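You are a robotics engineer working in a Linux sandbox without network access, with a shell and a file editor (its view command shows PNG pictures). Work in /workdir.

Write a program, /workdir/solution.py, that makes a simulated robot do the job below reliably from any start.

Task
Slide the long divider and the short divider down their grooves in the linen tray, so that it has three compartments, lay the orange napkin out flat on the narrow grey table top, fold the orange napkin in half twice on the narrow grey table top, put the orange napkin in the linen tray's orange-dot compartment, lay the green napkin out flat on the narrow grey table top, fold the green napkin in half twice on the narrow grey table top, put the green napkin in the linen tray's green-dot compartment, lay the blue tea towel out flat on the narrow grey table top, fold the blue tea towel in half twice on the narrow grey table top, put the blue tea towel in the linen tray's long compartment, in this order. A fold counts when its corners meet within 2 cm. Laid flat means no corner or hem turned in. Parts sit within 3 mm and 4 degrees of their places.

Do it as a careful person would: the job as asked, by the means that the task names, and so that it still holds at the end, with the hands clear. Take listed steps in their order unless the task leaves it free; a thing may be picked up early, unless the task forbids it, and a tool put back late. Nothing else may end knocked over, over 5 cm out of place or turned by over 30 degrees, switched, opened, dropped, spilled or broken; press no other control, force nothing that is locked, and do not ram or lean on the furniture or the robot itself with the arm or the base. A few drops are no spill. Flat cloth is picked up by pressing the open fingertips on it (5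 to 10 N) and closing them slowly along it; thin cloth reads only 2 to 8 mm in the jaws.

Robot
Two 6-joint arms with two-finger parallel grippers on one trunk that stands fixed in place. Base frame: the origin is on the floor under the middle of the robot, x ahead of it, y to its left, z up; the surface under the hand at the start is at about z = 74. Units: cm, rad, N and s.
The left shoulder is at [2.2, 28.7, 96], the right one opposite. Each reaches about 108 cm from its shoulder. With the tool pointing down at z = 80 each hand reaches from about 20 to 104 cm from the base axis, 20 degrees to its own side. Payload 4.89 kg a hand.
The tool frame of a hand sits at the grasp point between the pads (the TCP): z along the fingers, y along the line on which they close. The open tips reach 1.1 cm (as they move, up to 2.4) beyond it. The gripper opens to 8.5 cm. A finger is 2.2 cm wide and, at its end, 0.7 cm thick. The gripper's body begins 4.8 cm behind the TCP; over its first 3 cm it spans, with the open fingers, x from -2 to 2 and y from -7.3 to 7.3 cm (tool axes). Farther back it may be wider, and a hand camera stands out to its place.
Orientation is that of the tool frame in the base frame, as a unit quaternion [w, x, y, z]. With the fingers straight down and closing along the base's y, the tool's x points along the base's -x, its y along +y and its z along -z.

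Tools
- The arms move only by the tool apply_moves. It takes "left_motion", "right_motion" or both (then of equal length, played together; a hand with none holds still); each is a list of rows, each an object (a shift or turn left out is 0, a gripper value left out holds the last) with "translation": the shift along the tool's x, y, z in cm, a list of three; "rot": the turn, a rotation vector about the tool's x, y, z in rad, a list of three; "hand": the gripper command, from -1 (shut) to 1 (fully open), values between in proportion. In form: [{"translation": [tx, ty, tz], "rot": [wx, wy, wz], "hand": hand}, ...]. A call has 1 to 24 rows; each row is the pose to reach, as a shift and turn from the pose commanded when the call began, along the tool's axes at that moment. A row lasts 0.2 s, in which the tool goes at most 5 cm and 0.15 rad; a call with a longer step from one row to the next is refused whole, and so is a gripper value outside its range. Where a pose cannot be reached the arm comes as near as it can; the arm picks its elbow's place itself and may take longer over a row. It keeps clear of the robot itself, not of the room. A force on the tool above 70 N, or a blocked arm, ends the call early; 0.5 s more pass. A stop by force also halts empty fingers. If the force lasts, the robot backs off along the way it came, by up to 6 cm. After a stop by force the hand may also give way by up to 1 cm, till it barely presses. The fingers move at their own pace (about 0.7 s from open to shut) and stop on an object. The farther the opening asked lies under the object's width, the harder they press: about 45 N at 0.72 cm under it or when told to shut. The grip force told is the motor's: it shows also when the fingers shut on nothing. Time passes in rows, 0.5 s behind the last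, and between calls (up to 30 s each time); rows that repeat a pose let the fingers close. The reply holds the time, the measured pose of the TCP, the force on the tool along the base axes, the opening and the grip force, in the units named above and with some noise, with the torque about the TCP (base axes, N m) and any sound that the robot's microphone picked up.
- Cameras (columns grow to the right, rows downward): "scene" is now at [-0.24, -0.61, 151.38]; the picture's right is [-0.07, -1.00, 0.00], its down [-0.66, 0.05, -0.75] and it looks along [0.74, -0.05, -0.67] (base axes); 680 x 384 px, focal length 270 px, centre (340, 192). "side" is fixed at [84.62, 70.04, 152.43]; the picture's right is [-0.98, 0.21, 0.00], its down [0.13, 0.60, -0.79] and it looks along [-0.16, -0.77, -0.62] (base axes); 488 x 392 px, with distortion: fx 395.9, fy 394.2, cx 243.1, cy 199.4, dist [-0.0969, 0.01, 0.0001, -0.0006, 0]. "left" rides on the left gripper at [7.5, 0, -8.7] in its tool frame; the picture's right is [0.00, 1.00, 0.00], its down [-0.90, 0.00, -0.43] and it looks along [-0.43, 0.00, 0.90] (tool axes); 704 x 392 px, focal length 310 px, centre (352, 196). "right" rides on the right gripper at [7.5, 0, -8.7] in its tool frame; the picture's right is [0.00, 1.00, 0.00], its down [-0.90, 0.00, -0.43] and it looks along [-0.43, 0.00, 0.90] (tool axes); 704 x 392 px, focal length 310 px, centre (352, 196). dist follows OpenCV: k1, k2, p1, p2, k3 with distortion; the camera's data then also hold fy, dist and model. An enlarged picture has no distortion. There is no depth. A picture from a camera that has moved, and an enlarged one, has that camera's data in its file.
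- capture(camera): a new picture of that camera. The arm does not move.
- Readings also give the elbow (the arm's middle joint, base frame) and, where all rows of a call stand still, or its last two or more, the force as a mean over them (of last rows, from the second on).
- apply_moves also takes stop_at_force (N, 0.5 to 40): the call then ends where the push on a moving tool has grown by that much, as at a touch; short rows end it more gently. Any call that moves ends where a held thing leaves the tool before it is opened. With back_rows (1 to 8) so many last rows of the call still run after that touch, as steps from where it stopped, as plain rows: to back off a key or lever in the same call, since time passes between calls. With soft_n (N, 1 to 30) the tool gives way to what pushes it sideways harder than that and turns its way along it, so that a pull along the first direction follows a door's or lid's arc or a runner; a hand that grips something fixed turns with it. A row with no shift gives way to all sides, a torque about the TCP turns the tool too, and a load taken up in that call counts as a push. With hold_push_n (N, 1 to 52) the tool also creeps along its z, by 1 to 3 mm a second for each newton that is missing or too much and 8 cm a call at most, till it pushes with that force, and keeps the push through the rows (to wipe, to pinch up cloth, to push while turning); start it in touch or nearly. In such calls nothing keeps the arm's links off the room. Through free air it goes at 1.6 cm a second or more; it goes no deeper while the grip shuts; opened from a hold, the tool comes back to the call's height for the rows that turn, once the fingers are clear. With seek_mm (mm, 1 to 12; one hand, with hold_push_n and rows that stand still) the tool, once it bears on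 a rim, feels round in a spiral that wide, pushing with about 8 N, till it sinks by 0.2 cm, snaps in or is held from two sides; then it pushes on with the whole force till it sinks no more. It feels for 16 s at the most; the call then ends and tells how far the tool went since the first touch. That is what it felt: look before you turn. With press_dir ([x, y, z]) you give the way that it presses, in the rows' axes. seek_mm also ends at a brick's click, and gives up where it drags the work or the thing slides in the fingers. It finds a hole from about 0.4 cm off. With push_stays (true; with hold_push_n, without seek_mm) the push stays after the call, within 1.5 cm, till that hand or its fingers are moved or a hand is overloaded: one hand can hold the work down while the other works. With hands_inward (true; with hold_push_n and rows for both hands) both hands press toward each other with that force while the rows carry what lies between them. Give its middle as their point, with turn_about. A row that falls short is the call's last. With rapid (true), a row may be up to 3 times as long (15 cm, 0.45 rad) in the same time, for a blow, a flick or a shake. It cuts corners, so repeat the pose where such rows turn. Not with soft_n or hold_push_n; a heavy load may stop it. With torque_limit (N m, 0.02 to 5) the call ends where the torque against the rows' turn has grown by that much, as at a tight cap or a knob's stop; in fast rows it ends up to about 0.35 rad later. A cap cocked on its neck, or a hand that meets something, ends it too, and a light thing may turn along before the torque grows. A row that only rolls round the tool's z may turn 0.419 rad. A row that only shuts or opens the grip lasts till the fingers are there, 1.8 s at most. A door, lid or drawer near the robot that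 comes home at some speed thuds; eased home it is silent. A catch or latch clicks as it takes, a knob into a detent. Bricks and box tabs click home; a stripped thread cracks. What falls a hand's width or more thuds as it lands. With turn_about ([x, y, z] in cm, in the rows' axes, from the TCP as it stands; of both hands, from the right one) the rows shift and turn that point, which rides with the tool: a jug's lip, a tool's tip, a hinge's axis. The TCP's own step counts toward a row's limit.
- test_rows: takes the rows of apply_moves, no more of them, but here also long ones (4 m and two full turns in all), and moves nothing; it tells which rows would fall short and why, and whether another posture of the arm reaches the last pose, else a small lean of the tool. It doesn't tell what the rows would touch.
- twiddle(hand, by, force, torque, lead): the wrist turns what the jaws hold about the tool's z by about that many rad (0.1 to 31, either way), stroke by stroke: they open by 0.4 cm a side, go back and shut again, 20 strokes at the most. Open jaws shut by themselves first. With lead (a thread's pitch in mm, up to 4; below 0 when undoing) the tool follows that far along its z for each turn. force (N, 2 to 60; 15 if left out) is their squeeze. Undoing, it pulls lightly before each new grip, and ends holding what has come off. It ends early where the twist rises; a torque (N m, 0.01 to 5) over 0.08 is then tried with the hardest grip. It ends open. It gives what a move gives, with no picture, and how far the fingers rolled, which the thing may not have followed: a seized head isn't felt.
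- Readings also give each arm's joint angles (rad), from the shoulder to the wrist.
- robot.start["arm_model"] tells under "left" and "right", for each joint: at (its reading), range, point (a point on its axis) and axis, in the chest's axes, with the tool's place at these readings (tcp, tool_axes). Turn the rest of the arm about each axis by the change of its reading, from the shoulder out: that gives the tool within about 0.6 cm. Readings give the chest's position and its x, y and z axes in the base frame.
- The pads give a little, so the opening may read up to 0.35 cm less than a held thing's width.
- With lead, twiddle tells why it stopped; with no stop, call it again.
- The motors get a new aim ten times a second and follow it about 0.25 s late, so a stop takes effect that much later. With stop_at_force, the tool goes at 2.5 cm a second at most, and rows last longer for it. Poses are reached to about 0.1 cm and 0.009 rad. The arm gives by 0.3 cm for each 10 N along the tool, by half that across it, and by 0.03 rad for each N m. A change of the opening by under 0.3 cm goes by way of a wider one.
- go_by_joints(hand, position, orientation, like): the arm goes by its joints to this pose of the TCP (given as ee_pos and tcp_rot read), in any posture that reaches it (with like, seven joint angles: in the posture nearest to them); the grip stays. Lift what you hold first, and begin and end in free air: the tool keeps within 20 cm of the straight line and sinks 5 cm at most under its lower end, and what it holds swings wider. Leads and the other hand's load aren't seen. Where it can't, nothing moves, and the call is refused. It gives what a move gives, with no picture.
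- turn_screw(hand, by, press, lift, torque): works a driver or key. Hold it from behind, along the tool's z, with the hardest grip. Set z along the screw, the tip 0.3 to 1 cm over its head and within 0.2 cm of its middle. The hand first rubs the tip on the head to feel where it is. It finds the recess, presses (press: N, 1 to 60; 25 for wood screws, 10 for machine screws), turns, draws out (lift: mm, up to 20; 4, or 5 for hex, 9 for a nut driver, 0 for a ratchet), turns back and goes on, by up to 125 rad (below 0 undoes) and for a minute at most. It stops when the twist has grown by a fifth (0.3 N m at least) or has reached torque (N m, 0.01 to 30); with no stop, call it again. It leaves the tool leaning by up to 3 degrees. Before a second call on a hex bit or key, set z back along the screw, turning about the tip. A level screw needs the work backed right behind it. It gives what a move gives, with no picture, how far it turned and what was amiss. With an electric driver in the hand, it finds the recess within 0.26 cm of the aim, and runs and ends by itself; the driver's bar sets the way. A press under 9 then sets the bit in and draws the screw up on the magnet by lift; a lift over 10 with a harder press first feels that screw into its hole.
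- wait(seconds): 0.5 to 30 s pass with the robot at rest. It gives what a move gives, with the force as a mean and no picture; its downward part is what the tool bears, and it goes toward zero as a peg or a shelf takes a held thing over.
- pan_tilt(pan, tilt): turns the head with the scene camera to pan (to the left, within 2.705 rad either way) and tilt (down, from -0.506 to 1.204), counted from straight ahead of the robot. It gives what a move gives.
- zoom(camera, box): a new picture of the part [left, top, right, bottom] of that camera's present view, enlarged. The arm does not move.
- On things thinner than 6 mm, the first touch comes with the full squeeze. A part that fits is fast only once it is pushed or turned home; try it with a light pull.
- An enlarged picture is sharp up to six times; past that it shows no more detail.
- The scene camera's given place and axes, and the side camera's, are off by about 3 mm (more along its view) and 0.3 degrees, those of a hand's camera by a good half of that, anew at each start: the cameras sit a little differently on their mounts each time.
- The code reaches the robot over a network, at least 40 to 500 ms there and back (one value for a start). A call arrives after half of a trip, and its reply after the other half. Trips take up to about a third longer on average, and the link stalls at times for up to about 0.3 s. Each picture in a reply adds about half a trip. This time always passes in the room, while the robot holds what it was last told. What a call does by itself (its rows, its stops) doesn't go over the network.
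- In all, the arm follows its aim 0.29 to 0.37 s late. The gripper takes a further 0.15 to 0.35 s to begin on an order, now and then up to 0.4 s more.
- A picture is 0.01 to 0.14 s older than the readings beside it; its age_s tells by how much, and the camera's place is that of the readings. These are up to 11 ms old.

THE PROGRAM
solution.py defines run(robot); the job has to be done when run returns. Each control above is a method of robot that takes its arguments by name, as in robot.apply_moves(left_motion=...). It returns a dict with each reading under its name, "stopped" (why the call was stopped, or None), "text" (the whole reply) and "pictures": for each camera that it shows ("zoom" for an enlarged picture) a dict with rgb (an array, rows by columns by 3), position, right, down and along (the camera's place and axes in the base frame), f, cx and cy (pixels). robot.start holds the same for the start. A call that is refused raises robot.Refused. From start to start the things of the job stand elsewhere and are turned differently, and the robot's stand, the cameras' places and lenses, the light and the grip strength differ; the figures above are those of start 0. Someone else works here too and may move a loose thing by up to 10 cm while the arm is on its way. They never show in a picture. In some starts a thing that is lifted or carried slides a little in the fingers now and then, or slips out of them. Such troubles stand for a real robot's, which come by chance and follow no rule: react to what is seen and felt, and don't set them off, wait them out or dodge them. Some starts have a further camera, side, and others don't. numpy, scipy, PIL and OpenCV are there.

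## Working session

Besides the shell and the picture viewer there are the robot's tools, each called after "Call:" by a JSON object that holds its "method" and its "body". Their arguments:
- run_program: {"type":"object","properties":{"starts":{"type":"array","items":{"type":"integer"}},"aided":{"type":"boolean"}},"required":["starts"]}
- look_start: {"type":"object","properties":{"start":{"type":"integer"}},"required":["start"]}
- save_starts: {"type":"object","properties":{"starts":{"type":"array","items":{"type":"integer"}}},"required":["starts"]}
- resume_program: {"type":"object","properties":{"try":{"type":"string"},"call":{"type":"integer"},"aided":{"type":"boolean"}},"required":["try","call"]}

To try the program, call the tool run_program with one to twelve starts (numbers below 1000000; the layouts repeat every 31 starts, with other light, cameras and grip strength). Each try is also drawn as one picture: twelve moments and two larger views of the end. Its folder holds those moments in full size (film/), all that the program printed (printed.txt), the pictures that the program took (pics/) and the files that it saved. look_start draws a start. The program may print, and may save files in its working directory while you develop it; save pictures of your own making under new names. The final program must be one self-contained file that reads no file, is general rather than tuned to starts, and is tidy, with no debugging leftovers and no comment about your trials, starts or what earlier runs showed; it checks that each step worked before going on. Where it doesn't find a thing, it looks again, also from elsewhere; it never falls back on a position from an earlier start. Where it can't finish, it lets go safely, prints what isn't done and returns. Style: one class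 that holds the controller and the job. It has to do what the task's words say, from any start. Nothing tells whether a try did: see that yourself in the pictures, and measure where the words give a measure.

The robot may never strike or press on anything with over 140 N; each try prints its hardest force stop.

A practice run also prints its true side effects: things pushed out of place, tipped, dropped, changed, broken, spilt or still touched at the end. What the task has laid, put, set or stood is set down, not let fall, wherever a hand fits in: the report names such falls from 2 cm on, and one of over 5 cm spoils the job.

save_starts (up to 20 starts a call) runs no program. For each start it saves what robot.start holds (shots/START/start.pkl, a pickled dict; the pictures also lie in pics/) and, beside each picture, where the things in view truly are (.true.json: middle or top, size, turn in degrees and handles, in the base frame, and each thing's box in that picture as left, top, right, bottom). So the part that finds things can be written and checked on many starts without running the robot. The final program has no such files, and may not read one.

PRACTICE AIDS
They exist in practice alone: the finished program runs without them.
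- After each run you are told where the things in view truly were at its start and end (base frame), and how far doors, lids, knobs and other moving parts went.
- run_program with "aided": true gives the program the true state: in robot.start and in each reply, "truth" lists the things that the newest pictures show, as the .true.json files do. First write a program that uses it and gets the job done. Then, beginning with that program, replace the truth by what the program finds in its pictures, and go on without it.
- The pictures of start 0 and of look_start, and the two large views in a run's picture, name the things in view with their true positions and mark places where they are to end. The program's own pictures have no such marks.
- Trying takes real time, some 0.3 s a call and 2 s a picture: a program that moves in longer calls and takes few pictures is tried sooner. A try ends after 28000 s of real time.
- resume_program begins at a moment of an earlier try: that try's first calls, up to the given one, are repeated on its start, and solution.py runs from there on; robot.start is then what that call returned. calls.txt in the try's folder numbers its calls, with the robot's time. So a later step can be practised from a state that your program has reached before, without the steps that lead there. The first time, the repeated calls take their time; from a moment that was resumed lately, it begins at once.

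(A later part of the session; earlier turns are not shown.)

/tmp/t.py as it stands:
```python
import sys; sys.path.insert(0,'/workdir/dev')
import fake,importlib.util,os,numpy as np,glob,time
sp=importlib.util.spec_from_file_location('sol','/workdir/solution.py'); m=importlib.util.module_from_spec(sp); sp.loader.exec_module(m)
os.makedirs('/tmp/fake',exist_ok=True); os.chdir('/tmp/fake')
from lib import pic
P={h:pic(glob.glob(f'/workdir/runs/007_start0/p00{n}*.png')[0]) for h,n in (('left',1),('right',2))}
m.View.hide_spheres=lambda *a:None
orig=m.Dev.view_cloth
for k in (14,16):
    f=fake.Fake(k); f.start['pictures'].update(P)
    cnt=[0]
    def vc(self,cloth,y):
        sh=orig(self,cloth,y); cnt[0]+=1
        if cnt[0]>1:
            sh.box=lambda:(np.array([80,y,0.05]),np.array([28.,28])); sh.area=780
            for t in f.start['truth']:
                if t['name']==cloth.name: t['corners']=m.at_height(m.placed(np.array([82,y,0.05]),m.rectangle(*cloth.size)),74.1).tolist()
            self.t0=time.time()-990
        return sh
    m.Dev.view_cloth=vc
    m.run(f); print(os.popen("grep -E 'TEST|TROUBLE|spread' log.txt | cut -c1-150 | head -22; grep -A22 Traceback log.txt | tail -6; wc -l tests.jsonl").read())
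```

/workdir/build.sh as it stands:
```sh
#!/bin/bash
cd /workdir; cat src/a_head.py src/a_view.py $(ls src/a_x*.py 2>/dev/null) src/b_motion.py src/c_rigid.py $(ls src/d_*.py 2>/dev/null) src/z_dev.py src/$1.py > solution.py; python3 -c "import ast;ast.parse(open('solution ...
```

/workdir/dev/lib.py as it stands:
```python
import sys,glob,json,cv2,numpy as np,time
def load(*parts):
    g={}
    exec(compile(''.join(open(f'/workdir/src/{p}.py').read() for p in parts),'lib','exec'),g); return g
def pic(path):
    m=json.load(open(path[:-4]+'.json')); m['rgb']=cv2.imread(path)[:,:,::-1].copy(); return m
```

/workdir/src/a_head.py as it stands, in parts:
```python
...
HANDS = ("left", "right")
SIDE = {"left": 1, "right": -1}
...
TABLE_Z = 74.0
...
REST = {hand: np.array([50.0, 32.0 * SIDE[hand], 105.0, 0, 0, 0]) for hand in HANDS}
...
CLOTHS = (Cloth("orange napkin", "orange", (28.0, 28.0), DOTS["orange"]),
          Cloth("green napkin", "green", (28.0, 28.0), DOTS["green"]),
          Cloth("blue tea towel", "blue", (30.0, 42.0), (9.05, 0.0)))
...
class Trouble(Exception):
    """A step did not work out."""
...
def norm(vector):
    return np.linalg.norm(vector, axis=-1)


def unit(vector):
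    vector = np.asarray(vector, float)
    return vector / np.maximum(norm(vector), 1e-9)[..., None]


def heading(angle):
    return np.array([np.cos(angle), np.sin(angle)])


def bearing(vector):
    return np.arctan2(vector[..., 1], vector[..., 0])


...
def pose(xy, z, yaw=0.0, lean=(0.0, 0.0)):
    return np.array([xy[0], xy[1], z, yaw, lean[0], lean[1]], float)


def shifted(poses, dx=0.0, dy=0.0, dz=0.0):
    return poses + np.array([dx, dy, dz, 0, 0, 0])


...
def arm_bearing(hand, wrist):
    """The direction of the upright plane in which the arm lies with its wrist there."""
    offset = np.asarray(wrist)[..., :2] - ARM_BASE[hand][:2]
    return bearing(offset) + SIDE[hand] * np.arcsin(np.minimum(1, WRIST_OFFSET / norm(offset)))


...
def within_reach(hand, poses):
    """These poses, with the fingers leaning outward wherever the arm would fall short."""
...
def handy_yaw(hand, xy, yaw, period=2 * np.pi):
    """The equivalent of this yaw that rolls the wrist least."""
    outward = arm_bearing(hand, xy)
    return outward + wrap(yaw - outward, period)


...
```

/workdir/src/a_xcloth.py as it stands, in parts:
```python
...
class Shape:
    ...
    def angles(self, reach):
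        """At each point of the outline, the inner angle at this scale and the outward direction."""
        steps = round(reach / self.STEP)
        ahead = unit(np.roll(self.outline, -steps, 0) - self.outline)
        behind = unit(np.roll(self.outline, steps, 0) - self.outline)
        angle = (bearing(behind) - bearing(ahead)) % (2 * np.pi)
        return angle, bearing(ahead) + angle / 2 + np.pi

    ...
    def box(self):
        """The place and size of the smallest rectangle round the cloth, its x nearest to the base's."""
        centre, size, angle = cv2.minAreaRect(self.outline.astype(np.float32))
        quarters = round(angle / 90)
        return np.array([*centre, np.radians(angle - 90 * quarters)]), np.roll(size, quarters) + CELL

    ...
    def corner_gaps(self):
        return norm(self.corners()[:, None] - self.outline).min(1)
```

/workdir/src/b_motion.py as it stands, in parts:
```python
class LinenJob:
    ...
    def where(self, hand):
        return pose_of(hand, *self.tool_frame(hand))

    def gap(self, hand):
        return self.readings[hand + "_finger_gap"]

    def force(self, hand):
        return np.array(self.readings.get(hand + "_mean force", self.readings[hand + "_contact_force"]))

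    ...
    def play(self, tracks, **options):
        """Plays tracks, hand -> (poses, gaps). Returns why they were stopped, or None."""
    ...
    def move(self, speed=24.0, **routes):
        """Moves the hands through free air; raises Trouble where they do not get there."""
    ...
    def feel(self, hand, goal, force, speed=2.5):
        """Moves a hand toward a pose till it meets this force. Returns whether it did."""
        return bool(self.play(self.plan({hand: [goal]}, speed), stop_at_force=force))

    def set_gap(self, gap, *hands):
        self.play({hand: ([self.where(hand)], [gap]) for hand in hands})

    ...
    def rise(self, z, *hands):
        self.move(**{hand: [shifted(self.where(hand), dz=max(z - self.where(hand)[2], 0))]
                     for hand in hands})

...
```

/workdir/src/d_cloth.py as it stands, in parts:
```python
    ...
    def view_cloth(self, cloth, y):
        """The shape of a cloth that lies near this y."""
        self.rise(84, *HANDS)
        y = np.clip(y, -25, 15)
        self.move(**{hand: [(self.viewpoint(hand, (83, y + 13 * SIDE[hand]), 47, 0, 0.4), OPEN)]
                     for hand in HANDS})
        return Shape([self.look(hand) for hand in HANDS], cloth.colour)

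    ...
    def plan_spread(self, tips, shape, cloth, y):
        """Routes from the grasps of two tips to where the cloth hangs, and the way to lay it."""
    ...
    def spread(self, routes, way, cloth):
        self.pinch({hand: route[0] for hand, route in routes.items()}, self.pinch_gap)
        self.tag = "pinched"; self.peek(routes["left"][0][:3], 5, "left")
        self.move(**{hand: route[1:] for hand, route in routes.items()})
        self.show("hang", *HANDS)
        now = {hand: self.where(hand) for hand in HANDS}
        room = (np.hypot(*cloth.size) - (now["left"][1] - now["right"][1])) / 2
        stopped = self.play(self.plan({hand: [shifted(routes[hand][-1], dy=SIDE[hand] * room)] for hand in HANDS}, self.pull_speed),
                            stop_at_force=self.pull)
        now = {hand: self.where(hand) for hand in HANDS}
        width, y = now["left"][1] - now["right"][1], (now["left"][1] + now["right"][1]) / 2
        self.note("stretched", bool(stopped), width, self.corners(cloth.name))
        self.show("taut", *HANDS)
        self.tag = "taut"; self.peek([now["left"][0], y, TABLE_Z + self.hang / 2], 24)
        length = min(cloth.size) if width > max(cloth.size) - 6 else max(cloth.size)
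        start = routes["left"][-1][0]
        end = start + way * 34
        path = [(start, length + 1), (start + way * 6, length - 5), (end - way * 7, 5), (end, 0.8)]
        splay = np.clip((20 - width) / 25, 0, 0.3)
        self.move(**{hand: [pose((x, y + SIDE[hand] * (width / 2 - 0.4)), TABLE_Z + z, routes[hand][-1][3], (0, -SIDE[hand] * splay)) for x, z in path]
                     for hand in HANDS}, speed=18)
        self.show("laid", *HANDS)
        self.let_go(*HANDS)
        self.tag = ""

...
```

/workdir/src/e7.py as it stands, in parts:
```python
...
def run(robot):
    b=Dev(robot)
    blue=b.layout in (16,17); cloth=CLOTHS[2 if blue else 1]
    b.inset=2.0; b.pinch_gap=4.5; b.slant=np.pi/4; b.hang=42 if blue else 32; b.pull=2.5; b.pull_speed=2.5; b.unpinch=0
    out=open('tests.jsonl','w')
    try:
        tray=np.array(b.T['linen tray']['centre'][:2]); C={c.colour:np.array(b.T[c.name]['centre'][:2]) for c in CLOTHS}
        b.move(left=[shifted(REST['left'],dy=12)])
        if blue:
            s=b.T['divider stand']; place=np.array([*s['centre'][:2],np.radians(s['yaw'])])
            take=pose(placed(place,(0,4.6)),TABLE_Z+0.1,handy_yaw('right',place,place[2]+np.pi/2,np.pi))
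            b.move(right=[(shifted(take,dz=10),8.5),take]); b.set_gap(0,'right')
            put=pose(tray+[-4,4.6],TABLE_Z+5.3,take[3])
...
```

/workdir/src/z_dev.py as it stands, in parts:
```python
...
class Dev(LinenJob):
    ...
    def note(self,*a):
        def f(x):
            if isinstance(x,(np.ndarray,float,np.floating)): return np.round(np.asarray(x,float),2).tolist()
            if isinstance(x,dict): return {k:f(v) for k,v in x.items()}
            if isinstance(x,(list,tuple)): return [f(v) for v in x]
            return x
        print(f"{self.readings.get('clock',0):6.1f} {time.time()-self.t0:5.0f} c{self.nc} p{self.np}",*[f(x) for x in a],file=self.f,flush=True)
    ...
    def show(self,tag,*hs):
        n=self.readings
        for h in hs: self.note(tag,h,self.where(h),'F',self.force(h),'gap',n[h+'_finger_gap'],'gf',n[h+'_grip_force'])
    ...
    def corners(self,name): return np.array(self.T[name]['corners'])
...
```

```bash
cd /workdir; for d in runs/012_*; do echo "== $d"; grep -E "TEST|pressed|pinch |STOP" $d/log.txt | awk '{ $2=""; $3=""; $4=""; print }' | sed -E 's/\[[0-9.-]+, [0-9.-]+, ([0-9.]+), [0-9.-]+, ([0-9.-]+), ([0-9.-]+)\] F \[[0-9.-]+, [0-9.-]+, /z\1 l\2,\3 F/' | cut -c1-100; done | tail -n +60 | head -190
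```

```text
65.1    pressed left z74.35 l0.01,-0.01 F0.66] gap 4.52 gf 0.0
65.1    pressed right z74.61 l0.3,0.16 F2.87] gap 4.55 gf 1.0
76.0    pinch 12.4 left z74.86 l0.02,-0.02 F7.26] gap 0.32 gf 24.1
76.0    pinch 12.4 right z74.92 l0.3,0.16 F4.61] gap 0.63 gf 9.2
104.6    pressed left z74.53 l0.27,-0.08 F2.43] gap 4.55 gf 0.8
104.6    pressed right z74.89 l0.13,0.03 F5.98] gap 4.53 gf 0.1
135.3    pinch 32.2 left z74.67 l0.27,-0.08 F3.08] gap 0.47 gf 25.1
135.3    pinch 32.2 right z74.8 l0.13,0.03 F0.12] gap 0.16 gf 24.8
160.5    pressed left z74.87 l0.28,-0.06 F4.08] gap 4.56 gf 0.5
160.5    pressed right z74.4 l0.3,0.08 F1.19] gap 4.52 gf 0.5
178.0    pinch 18.9 left z74.8 l0.27,-0.06 F1.38] gap 0.37 gf 11.1
178.0    pinch 18.9 right z74.51 l0.3,0.08 F-0.08] gap 0.01 gf 20.7
183.3    pressed right z74.28 l0.3,0.07 F0.5] gap 5.51 gf 0.3
188.9    pinch 7.0 right z74.63 l0.3,0.07 F0.25] gap 0.01 gf 20.0
194.2    pressed right z74.32 l0.3,0.07 F-0.17] gap 5.53 gf 0.1
199.0    pinch 6.2 right z74.7 l0.3,0.07 F-0.04] gap 0.01 gf 20.7
== runs/012_start17
57.0    pressed left z74.52 l0.01,-0.0 F0.21] gap 4.53 gf 0.2
57.0    pressed right z74.45 l0.32,0.15 F4.55] gap 4.55 gf 0.3
77.7    pinch 21.8 left z74.79 l0.0,0.0 F3.71] gap 0.37 gf 8.8
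77.7    pinch 21.8 right z74.64 l0.32,0.15 F5.21] gap 0.18 gf 15.3
103.7    pressed left z74.68 l0.16,-0.03 F0.3] gap 4.52 gf 0.3
103.7    pressed right z74.49 l0.25,0.05 F0.19] gap 4.52 gf 0.3
123.5    pinch 20.9 left z74.96 l0.16,-0.03 F0.21] gap 0.29 gf 15.2
123.5    pinch 20.9 right z74.74 l0.24,0.06 F0.03] gap 0.23 gf 23.0
145.3    pressed left z74.14 l0.18,-0.05 F4.97] gap 4.61 gf 1.0
145.3    pressed right z74.06 l0.21,0.05 F0.14] gap 4.48 gf 0.2
162.7    pinch 18.5 left z74.35 l0.19,-0.04 F6.26] gap 0.33 gf 23.1
162.7    pinch 18.5 right z74.35 l0.21,0.05 F2.11] gap 0.18 gf 23.2
== runs/012_start31
26.7    pressed left z74.63 l0.13,-0.27 F2.22] gap 4.56 gf 0.3
26.7    pressed right z74.57 l-0.12,0.27 F5.28] gap 4.6 gf 1.8
57.0    pinch 31.5 left z74.68 l0.13,-0.27 F0.09] gap 0.19 gf 33.8
57.0    pinch 31.5 right z74.41 l-0.13,0.27 F1.63] gap 0.18 gf 34.1
77.9    pressed left z74.09 l0.0,-0.0 F0.16] gap 4.51 gf 0.1
77.9    pressed right z74.17 l0.16,0.1 F1.4] gap 4.58 gf 1.1
131.1    pinch 54.4 left z74.27 l0.0,-0.0 F0.12] gap 0.15 gf 33.5
131.1    pinch 54.4 right z74.32 l0.16,0.1 F0.33] gap 0.03 gf 27.5
135.6    pressed right z74.25 l0.16,0.1 F0.28] gap 5.58 gf 0.1
141.7    pinch 7.2 right z74.65 l0.16,0.1 F0.17] gap 0.0 gf 27.9
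146.1    pressed right z74.15 l0.16,0.1 F-0.14] gap 5.57 gf 0.2
151.8    pinch 6.9 right z74.57 l0.16,0.11 F-0.12] gap 0.0 gf 27.9
== runs/012_start45
30.0    pressed left z74.67 l0.13,-0.27 F1.74] gap 4.53 gf 0.7
30.0    pressed right z74.62 l-0.13,0.27 F0.65] gap 4.53 gf 0.1
87.0    pinch 58.2 left z74.67 l0.13,-0.27 F0.0] gap 0.19 gf 29.8
87.0    pinch 58.2 right z74.68 l-0.13,0.28 F-0.1] gap 0.0 gf 24.0
92.1    pressed right z74.4 l-0.12,0.26 F4.43] gap 5.6 gf 0.5
154.3    pinch 64.2 right z74.61 l-0.13,0.27 F1.11] gap 0.16 gf 20.3
170.9    TEST 1 1 9 1 2 [[-45, 4.0, 4.5], [45, 2.2, 4.5]]
176.1    pressed left z74.39 l-0.0,0.0 F-0.11] gap 4.47 gf 0.0
176.1    pressed right z74.0 l0.0,-0.0 F-0.13] gap 4.51 gf 0.0
199.9    pinch 25.0 left z74.57 l-0.0,0.0 F-0.11] gap 0.01 gf 24.3
199.9    pinch 25.0 right z74.19 l0.0,-0.0 F0.62] gap 1.24 gf 20.3
208.8    TEST 2 2 5 1 2 [[90, 1.5, 4.5], [90, 1.5, 3.0]]
212.9    pressed left z74.34 l-0.0,0.0 F0.26] gap 4.49 gf 0.2
212.9    pressed right z74.35 l0.11,0.06 F0.23] gap 2.94 gf 0.3
215.7    pinch 3.9 left z74.58 l-0.0,0.0 F0.24] gap 0.0 gf 24.0
215.7    pinch 3.9 right z74.31 l0.11,0.06 F-0.05] gap 0.0 gf 24.3
223.8    TEST 3 2 5 1 2 [[-45, 2.2, 4.5], [0, 1.0, 3.0]]
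230.4    pressed left z74.39 l-0.0,0.01 F-0.15] gap 4.52 gf 0.1
230.4    pressed right z74.26 l-0.0,0.0 F0.28] gap 3.02 gf 0.1
242.8    pinch 13.6 left z74.61 l-0.0,0.01 F-0.03] gap 0.19 gf 18.4
242.8    pinch 13.6 right z74.27 l-0.0,-0.01 F0.02] gap 0.0 gf 24.5
255.3    TEST 4 0 5 0 2 [[90, 1.5, 4.5], [45, 3.1, 3.0]]
268.6    pinch 8.2 left z74.15 l-0.0,0.0 F4.45] gap 0.24 gf 4.2
268.6    pinch 8.2 right z74.26 l0.12,0.07 F4.68] gap 0.01 gf 23.3
== runs/012_start47
58.1    pressed left z74.26 l0.01,-0.01 F1.3] gap 4.51 gf 0.3
58.1    pressed right z74.58 l0.32,0.15 F1.53] gap 4.52 gf 0.2
101.7    pinch 44.7 left z74.74 l-0.0,-0.01 F6.36] gap 0.32 gf 28.7
101.7    pinch 44.7 right z74.76 l0.33,0.15 F0.64] gap 0.14 gf 43.8
127.3    pressed left z74.8 l0.29,-0.07 F4.63] gap 4.54 gf 0.9
127.3    pressed right z74.25 l0.23,0.05 F1.18] gap 4.54 gf 0.9
143.2    pinch 17.0 left z74.78 l0.3,-0.07 F2.71] gap 0.39 gf 35.9
143.2    pinch 17.0 right z74.34 l0.22,0.05 F2.71] gap 0.2 gf 34.7
== runs/012_start48
59.4    pressed left z74.26 l0.0,0.0 F0.34] gap 4.54 gf 0.6
59.4    pressed right z74.52 l0.32,0.15 F3.2] gap 4.56 gf 0.8
70.9    pinch 12.6 left z74.68 l0.0,0.0 F3.95] gap 0.65 gf 10.7
70.9    pinch 12.6 right z74.68 l0.32,0.15 F4.3] gap 0.32 gf 20.7
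95.3    pressed left z74.47 l0.0,-0.0 F0.28] gap 4.54 gf 0.0
95.3    pressed right z74.11 l0.0,-0.01 F0.2] gap 4.48 gf 0.0
99.5    pinch 5.3 left z74.66 l0.0,-0.0 F0.08] gap 0.0 gf 16.5
99.5    pinch 5.3 right z74.28 l0.0,-0.01 F-0.15] gap 0.02 gf 16.1
103.8    pressed left z74.32 l0.0,-0.0 F-0.14] gap 5.56 gf 0.2
103.8    pressed right z74.39 l-0.01,0.01 F0.2] gap 5.54 gf 0.1
109.0    pinch 6.3 left z74.66 l0.0,0.01 F-0.01] gap 0.0 gf 16.9
109.0    pinch 6.3 right z74.81 l-0.0,0.01 F-0.03] gap 0.01 gf 17.5
113.5    pressed left z74.31 l0.0,-0.0 F-0.04] gap 5.55 gf 0.1
113.5    pressed right z74.16 l0.0,-0.0 F-0.13] gap 5.49 gf 0.0
119.5    pinch 7.2 left z74.69 l0.0,-0.0 F0.32] gap 0.01 gf 16.9
119.5    pinch 7.2 right z74.6 l0.0,-0.01 F-0.17] gap 0.03 gf 16.9
144.4    pressed left z74.52 l0.25,-0.06 F0.43] gap 4.5 gf 0.2
144.4    pressed right z74.79 l0.22,0.06 F3.91] gap 4.53 gf 1.2
151.2    pinch 7.9 left z74.75 l0.25,-0.07 F1.4] gap 0.21 gf 21.0
151.2    pinch 7.9 right z74.73 l0.22,0.06 F2.24] gap 0.31 gf 19.8
173.4    pressed left z74.31 l0.26,-0.07 F1.63] gap 4.55 gf 0.9
173.4    pressed right z74.5 l0.21,0.05 F0.03] gap 4.51 gf 0.0
203.1    pinch 30.8 left z74.51 l0.26,-0.06 F3.69] gap 0.37 gf 16.2
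203.1    pinch 30.8 right z74.67 l0.21,0.04 F0.11] gap 0.3 gf 21.1
== runs/012_start62
28.1    pressed left z74.61 l0.13,-0.27 F3.64] gap 4.62 gf 1.6
28.1    pressed right z74.58 l-0.12,0.27 F4.01] gap 4.57 gf 0.6
77.8    pinch 51.0 left z74.56 l0.13,-0.27 F-0.28] gap 0.2 gf 25.3
77.8    pinch 51.0 right z74.45 l-0.12,0.27 F-0.04] gap 0.01 gf 20.8
82.5    pressed right z74.67 l-0.13,0.27 F3.89] gap 5.55 gf 0.8
126.9    pinch 45.6 right z74.77 l-0.13,0.27 F0.65] gap 0.16 gf 25.7
147.1    pressed left z74.27 l0.01,-0.0 F-0.12] gap 4.5 gf 0.0
147.1    pressed right z74.21 l0.04,0.03 F-0.47] gap 4.52 gf 0.2
151.0    pinch 5.1 left z74.49 l0.01,-0.0 F0.03] gap 0.02 gf 19.5
151.0    pinch 5.1 right z74.4 l0.04,0.03 F-0.21] gap 0.0 gf 20.9
155.3    pressed left z74.15 l-0.0,0.0 F-0.08] gap 5.5 gf 0.0
155.3    pressed right z74.17 l0.04,0.03 F0.18] gap 5.54 gf 0.1
160.7    pinch 6.5 left z74.54 l-0.0,0.0 F0.03] gap 0.03 gf 20.8
160.7    pinch 6.5 right z74.57 l0.05,0.03 F-0.14] gap 0.0 gf 21.3
165.0    pressed left z74.19 l-0.0,0.0 F-0.02] gap 5.48 gf 0.1
165.0    pressed right z74.16 l0.04,0.03 F0.13] gap 5.54 gf 0.1
170.0    pinch 6.2 left z74.59 l-0.0,0.0 F-0.12] gap 0.0 gf 20.8
170.0    pinch 6.2 right z74.5 l0.04,0.03 F-0.09] gap 0.01 gf 21.1
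191.3    pressed left z74.18 l-0.0,-0.0 F-0.21] gap 4.54 gf 0.0
191.3    pressed right z74.26 l0.04,0.03 F0.03] gap 4.5 gf 0.0
195.2    pinch 5.1 left z74.38 l-0.0,-0.0 F-0.04] gap 0.0 gf 21.0
195.2    pinch 5.1 right z74.47 l0.04,0.03 F-0.14] gap 0.01 gf 20.9
199.5    pressed left z74.25 l-0.0,0.01 F-0.13] gap 5.49 gf 0.0
199.5    pressed right z74.16 l0.04,0.03 F-0.12] gap 5.48 gf 0.0
204.3    pinch 5.9 left z74.67 l-0.0,0.01 F0.17] gap 0.02 gf 21.4
204.3    pinch 5.9 right z74.52 l0.04,0.03 F-0.09] gap 0.02 gf 20.8
208.9    pressed left z74.08 l0.0,-0.0 F-0.14] gap 5.46 gf 0.0
208.9    pressed right z74.33 l0.04,0.03 F-0.21] gap 5.5 gf 0.0
214.1    pinch 6.3 left z74.49 l0.0,-0.0 F0.18] gap 0.0 gf 21.3
214.1    pinch 6.3 right z74.75 l0.05,0.03 F0.02] gap 0.0 gf 20.7
235.1    pressed left z74.19 l-0.0,-0.0 F0.04] gap 4.53 gf 0.0
235.1    pressed right z74.18 l0.04,0.03 F0.06] gap 4.53 gf 0.0
239.7    pinch 5.7 left z74.41 l-0.0,-0.0 F-0.06] gap 0.01 gf 20.9
239.7    pinch 5.7 right z74.4 l0.04,0.03 F0.08] gap 0.03 gf 21.1
244.2    pressed left z74.24 l0.0,0.0 F-0.21] gap 5.58 gf 0.1
244.2    pressed right z74.16 l0.04,0.03 F-0.11] gap 5.54 gf 0.0
249.1    pinch 6.1 left z74.67 l0.0,0.0 F0.08] gap 0.01 gf 20.8
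249.1    pinch 6.1 right z74.57 l0.04,0.03 F0.1] gap 0.0 gf 21.1
253.4    pressed left z74.26 l-0.0,-0.0 F0.02] gap 5.5 gf 0.1
253.4    pressed right z74.15 l0.04,0.02 F-0.21] gap 5.53 gf 0.1
258.2    pinch 5.9 left z74.65 l-0.0,-0.0 F-0.08] gap 0.0 gf 21.1
258.2    pinch 5.9 right z74.51 l0.04,0.02 F0.0] gap 0.0 gf 21.8
== runs/012_start76
38.1    pressed left z74.59 l0.12,-0.27 F6.48] gap 4.62 gf 0.8
38.1    pressed right z74.67 l-0.12,0.27 F3.33] gap 4.56 gf 0.7
85.7    STOP stopped in row 11 (left hand): the held thing left the tool; the commanded pose is now 
87.6    pinch 51.0 left z74.56 l0.13,-0.27 F0.15] gap 0.21 gf 23.9
87.6    pinch 51.0 right z74.53 l-0.12,0.27 F-0.13] gap 0.0 gf 19.4
92.9    pressed right z74.62 l-0.13,0.27 F4.26] gap 5.57 gf 0.9
132.3    pinch 40.9 right z74.71 l-0.13,0.27 F1.31] gap 0.17 gf 16.2
151.4    TEST 1 0 5 0 0 [[90, 2.3, 4.5], [-45, 4.0, 6.0]]
165.7    pinch 9.3 left z74.15 l-0.01,0.0 F3.92] gap 0.13 gf 0.2
165.7    pinch 9.3 right z74.24 l0.0,0.0 F4.66] gap 1.1 gf 23.7
174.3    TEST 2 2 9 0 0 [[-45, 3.1, 6.0], [90, 3.1, 3.0]]
181.8    pressed left z73.96 l0.0,0.0 F0.02] gap 6.03 gf 0.1
181.8    pressed right z74.16 l0.03,0.02 F0.01] gap 3.04 gf 0.0
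186.6    pinch 6.2 left z74.48 l0.0,0.0 F0.46] gap 0.0 gf 17.0
186.6    pinch 6.2 right z74.16 l0.03,0.02 F0.18] gap 0.01 gf 19.6
194.5    TEST 3 0 9 0 1 [[90, 2.3, 3.0], [90, 1.5, 3.0]]
209.6    pinch 8.5 left z74.16 l0.0,-0.0 F8.27] gap 0.0 gf 14.6
209.6    pinch 8.5 right z74.14 l0.01,0.01 F8.46] gap 0.57 gf 3.4
224.9    TEST 4 2 5 1 0 [[45, 4.0, 3.0], [90, 1.5, 4.5]]
231.2    pressed left z74.3 l-0.0,-0.0 F0.0] gap 3.02 gf 0.1
231.2    pressed right z74.5 l0.09,0.05 F-0.04] gap 4.47 gf 0.1
234.7    pinch 4.9 left z74.37 l-0.0,-0.0 F0.11] gap 0.02 gf 18.5
234.7    pinch 4.9 right z74.68 l0.09,0.05 F-0.08] gap 0.0 gf 19.6
243.9    TEST 5 1 5 0 1 [[45, 3.1, 4.5], [45, 4.0, 6.0]]
250.2    pressed left z74.4 l0.0,-0.0 F-0.14] gap 4.49 gf 0.2
250.2    pressed right z74.6 l-0.0,0.0 F-0.21] gap 6.02 gf 0.1
282.0    pinch 33.2 left z74.65 l0.0,-0.0 F-0.16] gap 0.02 gf 18.8
282.0    pinch 33.2 right z75.07 l-0.0,0.0 F0.34] gap 0.17 gf 24.1
== runs/012_start93
29.0    pressed left z74.63 l0.13,-0.27 F2.6] gap 4.55 gf 0.5
29.0    pressed right z74.68 l-0.13,0.27 F2.37] gap 4.51 gf 0.5
81.4    pinch 53.6 left z74.67 l0.13,-0.27 F0.79] gap 0.2 gf 39.5
81.4    pinch 53.6 right z74.62 l-0.13,0.27 F0.07] gap 0.0 gf 32.1
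85.7    pressed right z74.65 l-0.13,0.27 F3.24] gap 5.55 gf 0.5
134.2    pinch 49.7 right z75.05 l-0.13,0.28 F5.76] gap 0.36 gf 26.2
152.2    pressed left z74.42 l-0.0,-0.24 F0.32] gap 4.54 gf 0.3
152.2    pressed right z74.45 l0.01,0.24 F1.17] gap 4.53 gf 0.2
196.6    pinch 45.5 left z74.51 l-0.0,-0.24 F-0.18] gap 0.0 gf 32.0
196.6    pinch 45.5 right z74.49 l0.01,0.24 F0.4] gap 0.19 gf 39.7
200.9    pressed left z74.39 l-0.01,-0.24 F-0.19] gap 5.52 gf 0.0
205.7    pinch 5.9 left z74.76 l-0.01,-0.24 F-0.04] gap 0.0 gf 31.9
210.0    pressed left z74.32 l-0.0,-0.24 F0.44] gap 5.49 gf 0.0
214.8    pinch 5.9 left z74.7 l-0.0,-0.23 F-0.06] gap 0.0 gf 31.8
```

```bash
cd /workdir; cat > src/e8.py <<'E'
import os
rng=np.random.default_rng(int.from_bytes(os.urandom(4),'little'))
def tip_rise(gap): return 5.68-np.sqrt(32.66-(gap/2-0.6)**2)
def pinch2(b,grasps,gaps,push,style):
    b.move(**{h:[(shifted(g,dz=5),gaps[h]),shifted(g,dz=0.6-tip_rise(gaps[h])+norm(g[4:])*gaps[h]/2)] for h,g in grasps.items()})
    t=b.readings['clock']; top=max(gaps.values())
    n={0:int(top/1.45),1:1}.get(style,0)
    s=b.play({h:([b.where(h)]*(5+n),[gaps[h]]*5+list(np.linspace(gaps[h],0,n+1)[1:])) for h in grasps},hold_push_n=push)
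    if style>1:
        b.show('pressed',*grasps)
        n=1 if style==2 else int(top/0.75)
        tr={}
        for h in grasps:
            gs=list(np.linspace(gaps[h],0,n+1)[1:]); w=heading(b.where(h)[3])*0.12*(style==3)
            tr[h]=([shifted(b.where(h),*(w*(k%2)),dz=0.75*(tip_rise(gaps[h])-tip_rise(g))) for k,g in enumerate(gs)],gs)
            tr[h][0].append(tr[h][0][-1]); tr[h][1].append(0)
        s=b.play(tr)
    if s or max(b.gap(h) for h in grasps)>1.5: b.set_gap(0,*grasps)
    b.took=b.readings['clock']-t
    b.show(f"pinch {b.took:.1f}",*grasps)
def pinch_retry(self,grasps,gap,push=7):
    pinch2(self,grasps,{h:gap for h in grasps},push,1)
    for k in range(3):
        bad=[h for h in grasps if self.gap(h)<0.09]
        if not bad: break
        self.set_gap(gap,*bad)
        for h in bad: grasps[h]=shifted(grasps[h],*(unit(self.mid-grasps[h][:2])*0.7))
        pinch2(self,{h:grasps[h] for h in bad},{h:gap+1.5 for h in bad},push,k%2)
    if min(self.gap(h) for h in grasps)<0.09: raise Trouble('missed')
Dev.pinch=pinch_retry
def heap(b,hand,c,goal):
    g=within_reach(hand,pose(c,TABLE_Z+0.3,arm_bearing(hand,np.array(c))))
    b.move(**{hand:[(shifted(g,dz=10),6),shifted(g,dz=1.5)]}); b.feel(hand,g,5); b.set_gap(0,hand)
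    put=pose(goal,TABLE_Z+14,arm_bearing(hand,np.array(goal)))
    b.move(**{hand:[shifted(g,dz=24),shifted(put,dz=10),put,(put,6),shifted(put,dz=8)]})
def state(b,h):
    n=b.readings; return dict(gap=n[h+'_finger_gap'],gf=n[h+'_grip_force'],F=b.force(h).tolist(),at=b.where(h).round(2).tolist())
def run(robot):
    b=Dev(robot)
    cloth=CLOTHS[1]
    b.inset=2.2; b.pinch_gap=5.5; b.slant=np.pi/4; b.hang=32; b.pull=2.5; b.pull_speed=2.5; b.unpinch=0
    out=open('tests.jsonl','w')
    try:
        tray=np.array(b.T['linen tray']['centre'][:2]); C={c.colour:np.array(b.T[c.name]['centre'][:2]) for c in CLOTHS}
        b.move(left=[shifted(REST['left'],dy=12)])
        heap(b,'right',C['blue'],tray); y=16
        at=C[cloth.colour][1]; flat=False
        for it in range(5):
            b.tag='state'; shape=b.view_cloth(cloth,at); at=y; b.tag=''; b.mid=shape.centre
            K=b.corners(cloth.name); place,size=shape.box()
            b.note('STATE',it,shape.area,size,shape.corner_gaps(),K)
            if shape.area>600 and size.min()>24: flat=True; break
            if time.time()-b.t0>600: break
            tips=shape.tips()
            d=norm(np.array([t.xy for t in tips])[:,None]-K[:,:2]); who=d.argmin(1); true=d.min(1)<1.6
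            pairs=[]
            for i,j in combinations(range(len(tips)),2):
                dist=norm(tips[i].xy-tips[j].xy)
                sc=2*(int(true[i])+int(true[j]))-0.5*(tips[i].angles[1]+tips[j].angles[1])+dist/25
                if true[i] and true[j]:
                    if (who[i]-who[j])%2==0: continue
                    sc+=1
                if dist>12: pairs.append((sc+rng.normal()*0.3,i,j))
            for sc,i,j in sorted(pairs,reverse=True)[:12]:
                plan=b.plan_spread((tips[i],tips[j]),shape,cloth,y)
                if plan:
                    b.note('spread',i,j,int(true[i]),int(true[j]),plan[1])
                    try: b.spread(*plan,cloth)
                    except Trouble as e: b.note('TROUBLE',e); b.set_gap(5,*HANDS)
                    break
        cyc=0; first=0 if K[:,0].min()>66 else 1
        while flat and time.time()-b.t0<850:
            cyc+=1
            K=b.corners(cloth.name); mid=K[:,:2].mean(0); o=np.argsort(K[:,0]); far=(cyc+first)%2==0; pair=o[2:] if far else o[:2]
            pair=pair[np.argsort(-K[pair,1])]
            style=int(rng.choice([0,0,1,1,2,2,3])); push=int(rng.choice([5,9])); rel=int(rng.integers(3))
            R={}; grasps={}; gaps={}
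            for h,i in zip(HANDS,pair):
                e=[unit(K[(i+1)%4,:2]-K[i,:2]),unit(K[i-1,:2]-K[i,:2])]; inward=unit(e[0]+e[1])
                e.sort(key=lambda v:abs(v[0]))
                kind=str(rng.choice(['sym','sym','ey','ex','bis'])); on=int(rng.integers(2)); g=gaps[h]=float(rng.choice([4.5,6,7.5]))
                if kind=='sym': spot=K[i,:2]+inward*(2.3+on); jaw=bearing(inward)+np.pi/2
                elif kind=='bis': spot=K[i,:2]+inward*(g/2-1+2.2*on); jaw=bearing(inward)
                else:
                    u,v=e if kind=='ey' else e[::-1]
                    spot=K[i,:2]+u*(g/2-1.0+1.7*on)+v*1.3; jaw=bearing(u)
                grasps[h]=within_reach(h,pose(spot,TABLE_Z,handy_yaw(h,spot,jaw-np.pi/2,np.pi)))
                R[h]=dict(cyc=cyc,hand=h,i=int(i),kind=kind,on=on,open=g,style=style,push=push,rel=rel,K0=K[i].tolist(),inward=inward.tolist(),lean=float(norm(grasps[h][4:])),sides=[float(norm(K[(i+1)%4]-K[i])),float(norm(K[i-1]-K[i]))])
            def rec(tag):
                K=b.corners(cloth.name)
                for h in HANDS: R[h][tag]=dict(state(b,h),K=K[R[h]['i']].tolist())
            try:
                b.note('TEST',cyc,style,push,rel,[(R[h]['kind'],R[h]['on'],R[h]['open']) for h in HANDS])
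                pinch2(b,grasps,gaps,push,style); rec('pinch')
                dx=(-1 if far else 1)
                s1=b.play(b.plan({h:[shifted(grasps[h],dx=dx,dz=5)] for h in HANDS},12)); rec('lift')
                b.tag=f'lift{cyc}'; b.peek(0,0,'left')
                both=min(b.gap(h) for h in HANDS)>0.07
                s2=b.play(b.plan({h:[shifted(grasps[h],dx=dx,dy=2*SIDE[h],dz=5)] for h in HANDS},2.5),stop_at_force=5) if both else 'no'; rec('pull')
                dx=(np.clip(94-K[pair,0].mean(),0,6) if far else 0) if both else 0
                back={h:shifted(grasps[h],dx=dx) for h in HANDS}
                b.play(b.plan({h:[shifted(back[h],dz=2),shifted(back[h],dz=0.5)] for h in HANDS},12)); rec('down')
                if rel:
                    n=1 if rel==1 else 3
                    b.play({h:([b.where(h)]*(3+n),[None]*3+list(np.linspace(0,gaps[h],n+1)[1:])) for h in HANDS},hold_push_n=3)
                else: b.play({h:([b.where(h)],[gaps[h]]) for h in HANDS})
                rec('opened')
                b.move(**{h:[shifted(back[h],dz=9)] for h in HANDS}); rec('after')
                b.tag=f'after{cyc}'; b.peek(0,0,'left'); b.peek(0,0,'right')
                for h in HANDS: R[h].update(s1=s1,s2=s2,p=b.np,took=b.took,dx=dx); print(json.dumps(R[h]),file=out,flush=True)
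            except Trouble as e:
                b.note('TROUBLE',e); b.set_gap(5,*HANDS); b.rise(84,*HANDS)
    except Exception:
        b.note(traceback.format_exc())
E
python3 - <<'E'
s=open('/workdir/src/d_cloth.py').read()
s=s.replace("room = (np.hypot(*cloth.size) - (now","room = (self.max_width - (now")
open('/workdir/src/d_cloth.py','w').write(s)
s=open('/workdir/src/e8.py').read()
s=s.replace("b.unpinch=0\n","b.unpinch=0; b.max_width=28\n")
open('/workdir/src/e8.py','w').write(s)
E
./build.sh e8; sed -i 's/(14,16)/(14,)/; s/-990/-845/' /tmp/t.py; python3 /tmp/t.py | tail -8
```

```text
 238.0   847 c177 p51 TEST 16 3 9 1 [['sym', 0, 6.0], ['sym', 1, 6.0]]
 254.2   847 c188 p54 TEST 17 1 5 0 [['ey', 1, 6.0], ['sym', 0, 6.0]]
 266.6   847 c198 p57 TEST 18 3 9 2 [['sym', 0, 4.5], ['ey', 1, 7.5]]
 281.4   847 c209 p60 TEST 19 0 9 1 [['ex', 0, 7.5], ['bis', 0, 4.5]]
 296.2   847 c219 p63 TEST 20 1 5 2 [['ey', 1, 7.5], ['sym', 0, 7.5]]
 309.2   847 c229 p66 TEST 21 1 9 0 [['ex', 1, 7.5], ['ey', 0, 7.5]]
88 tests.jsonl
```

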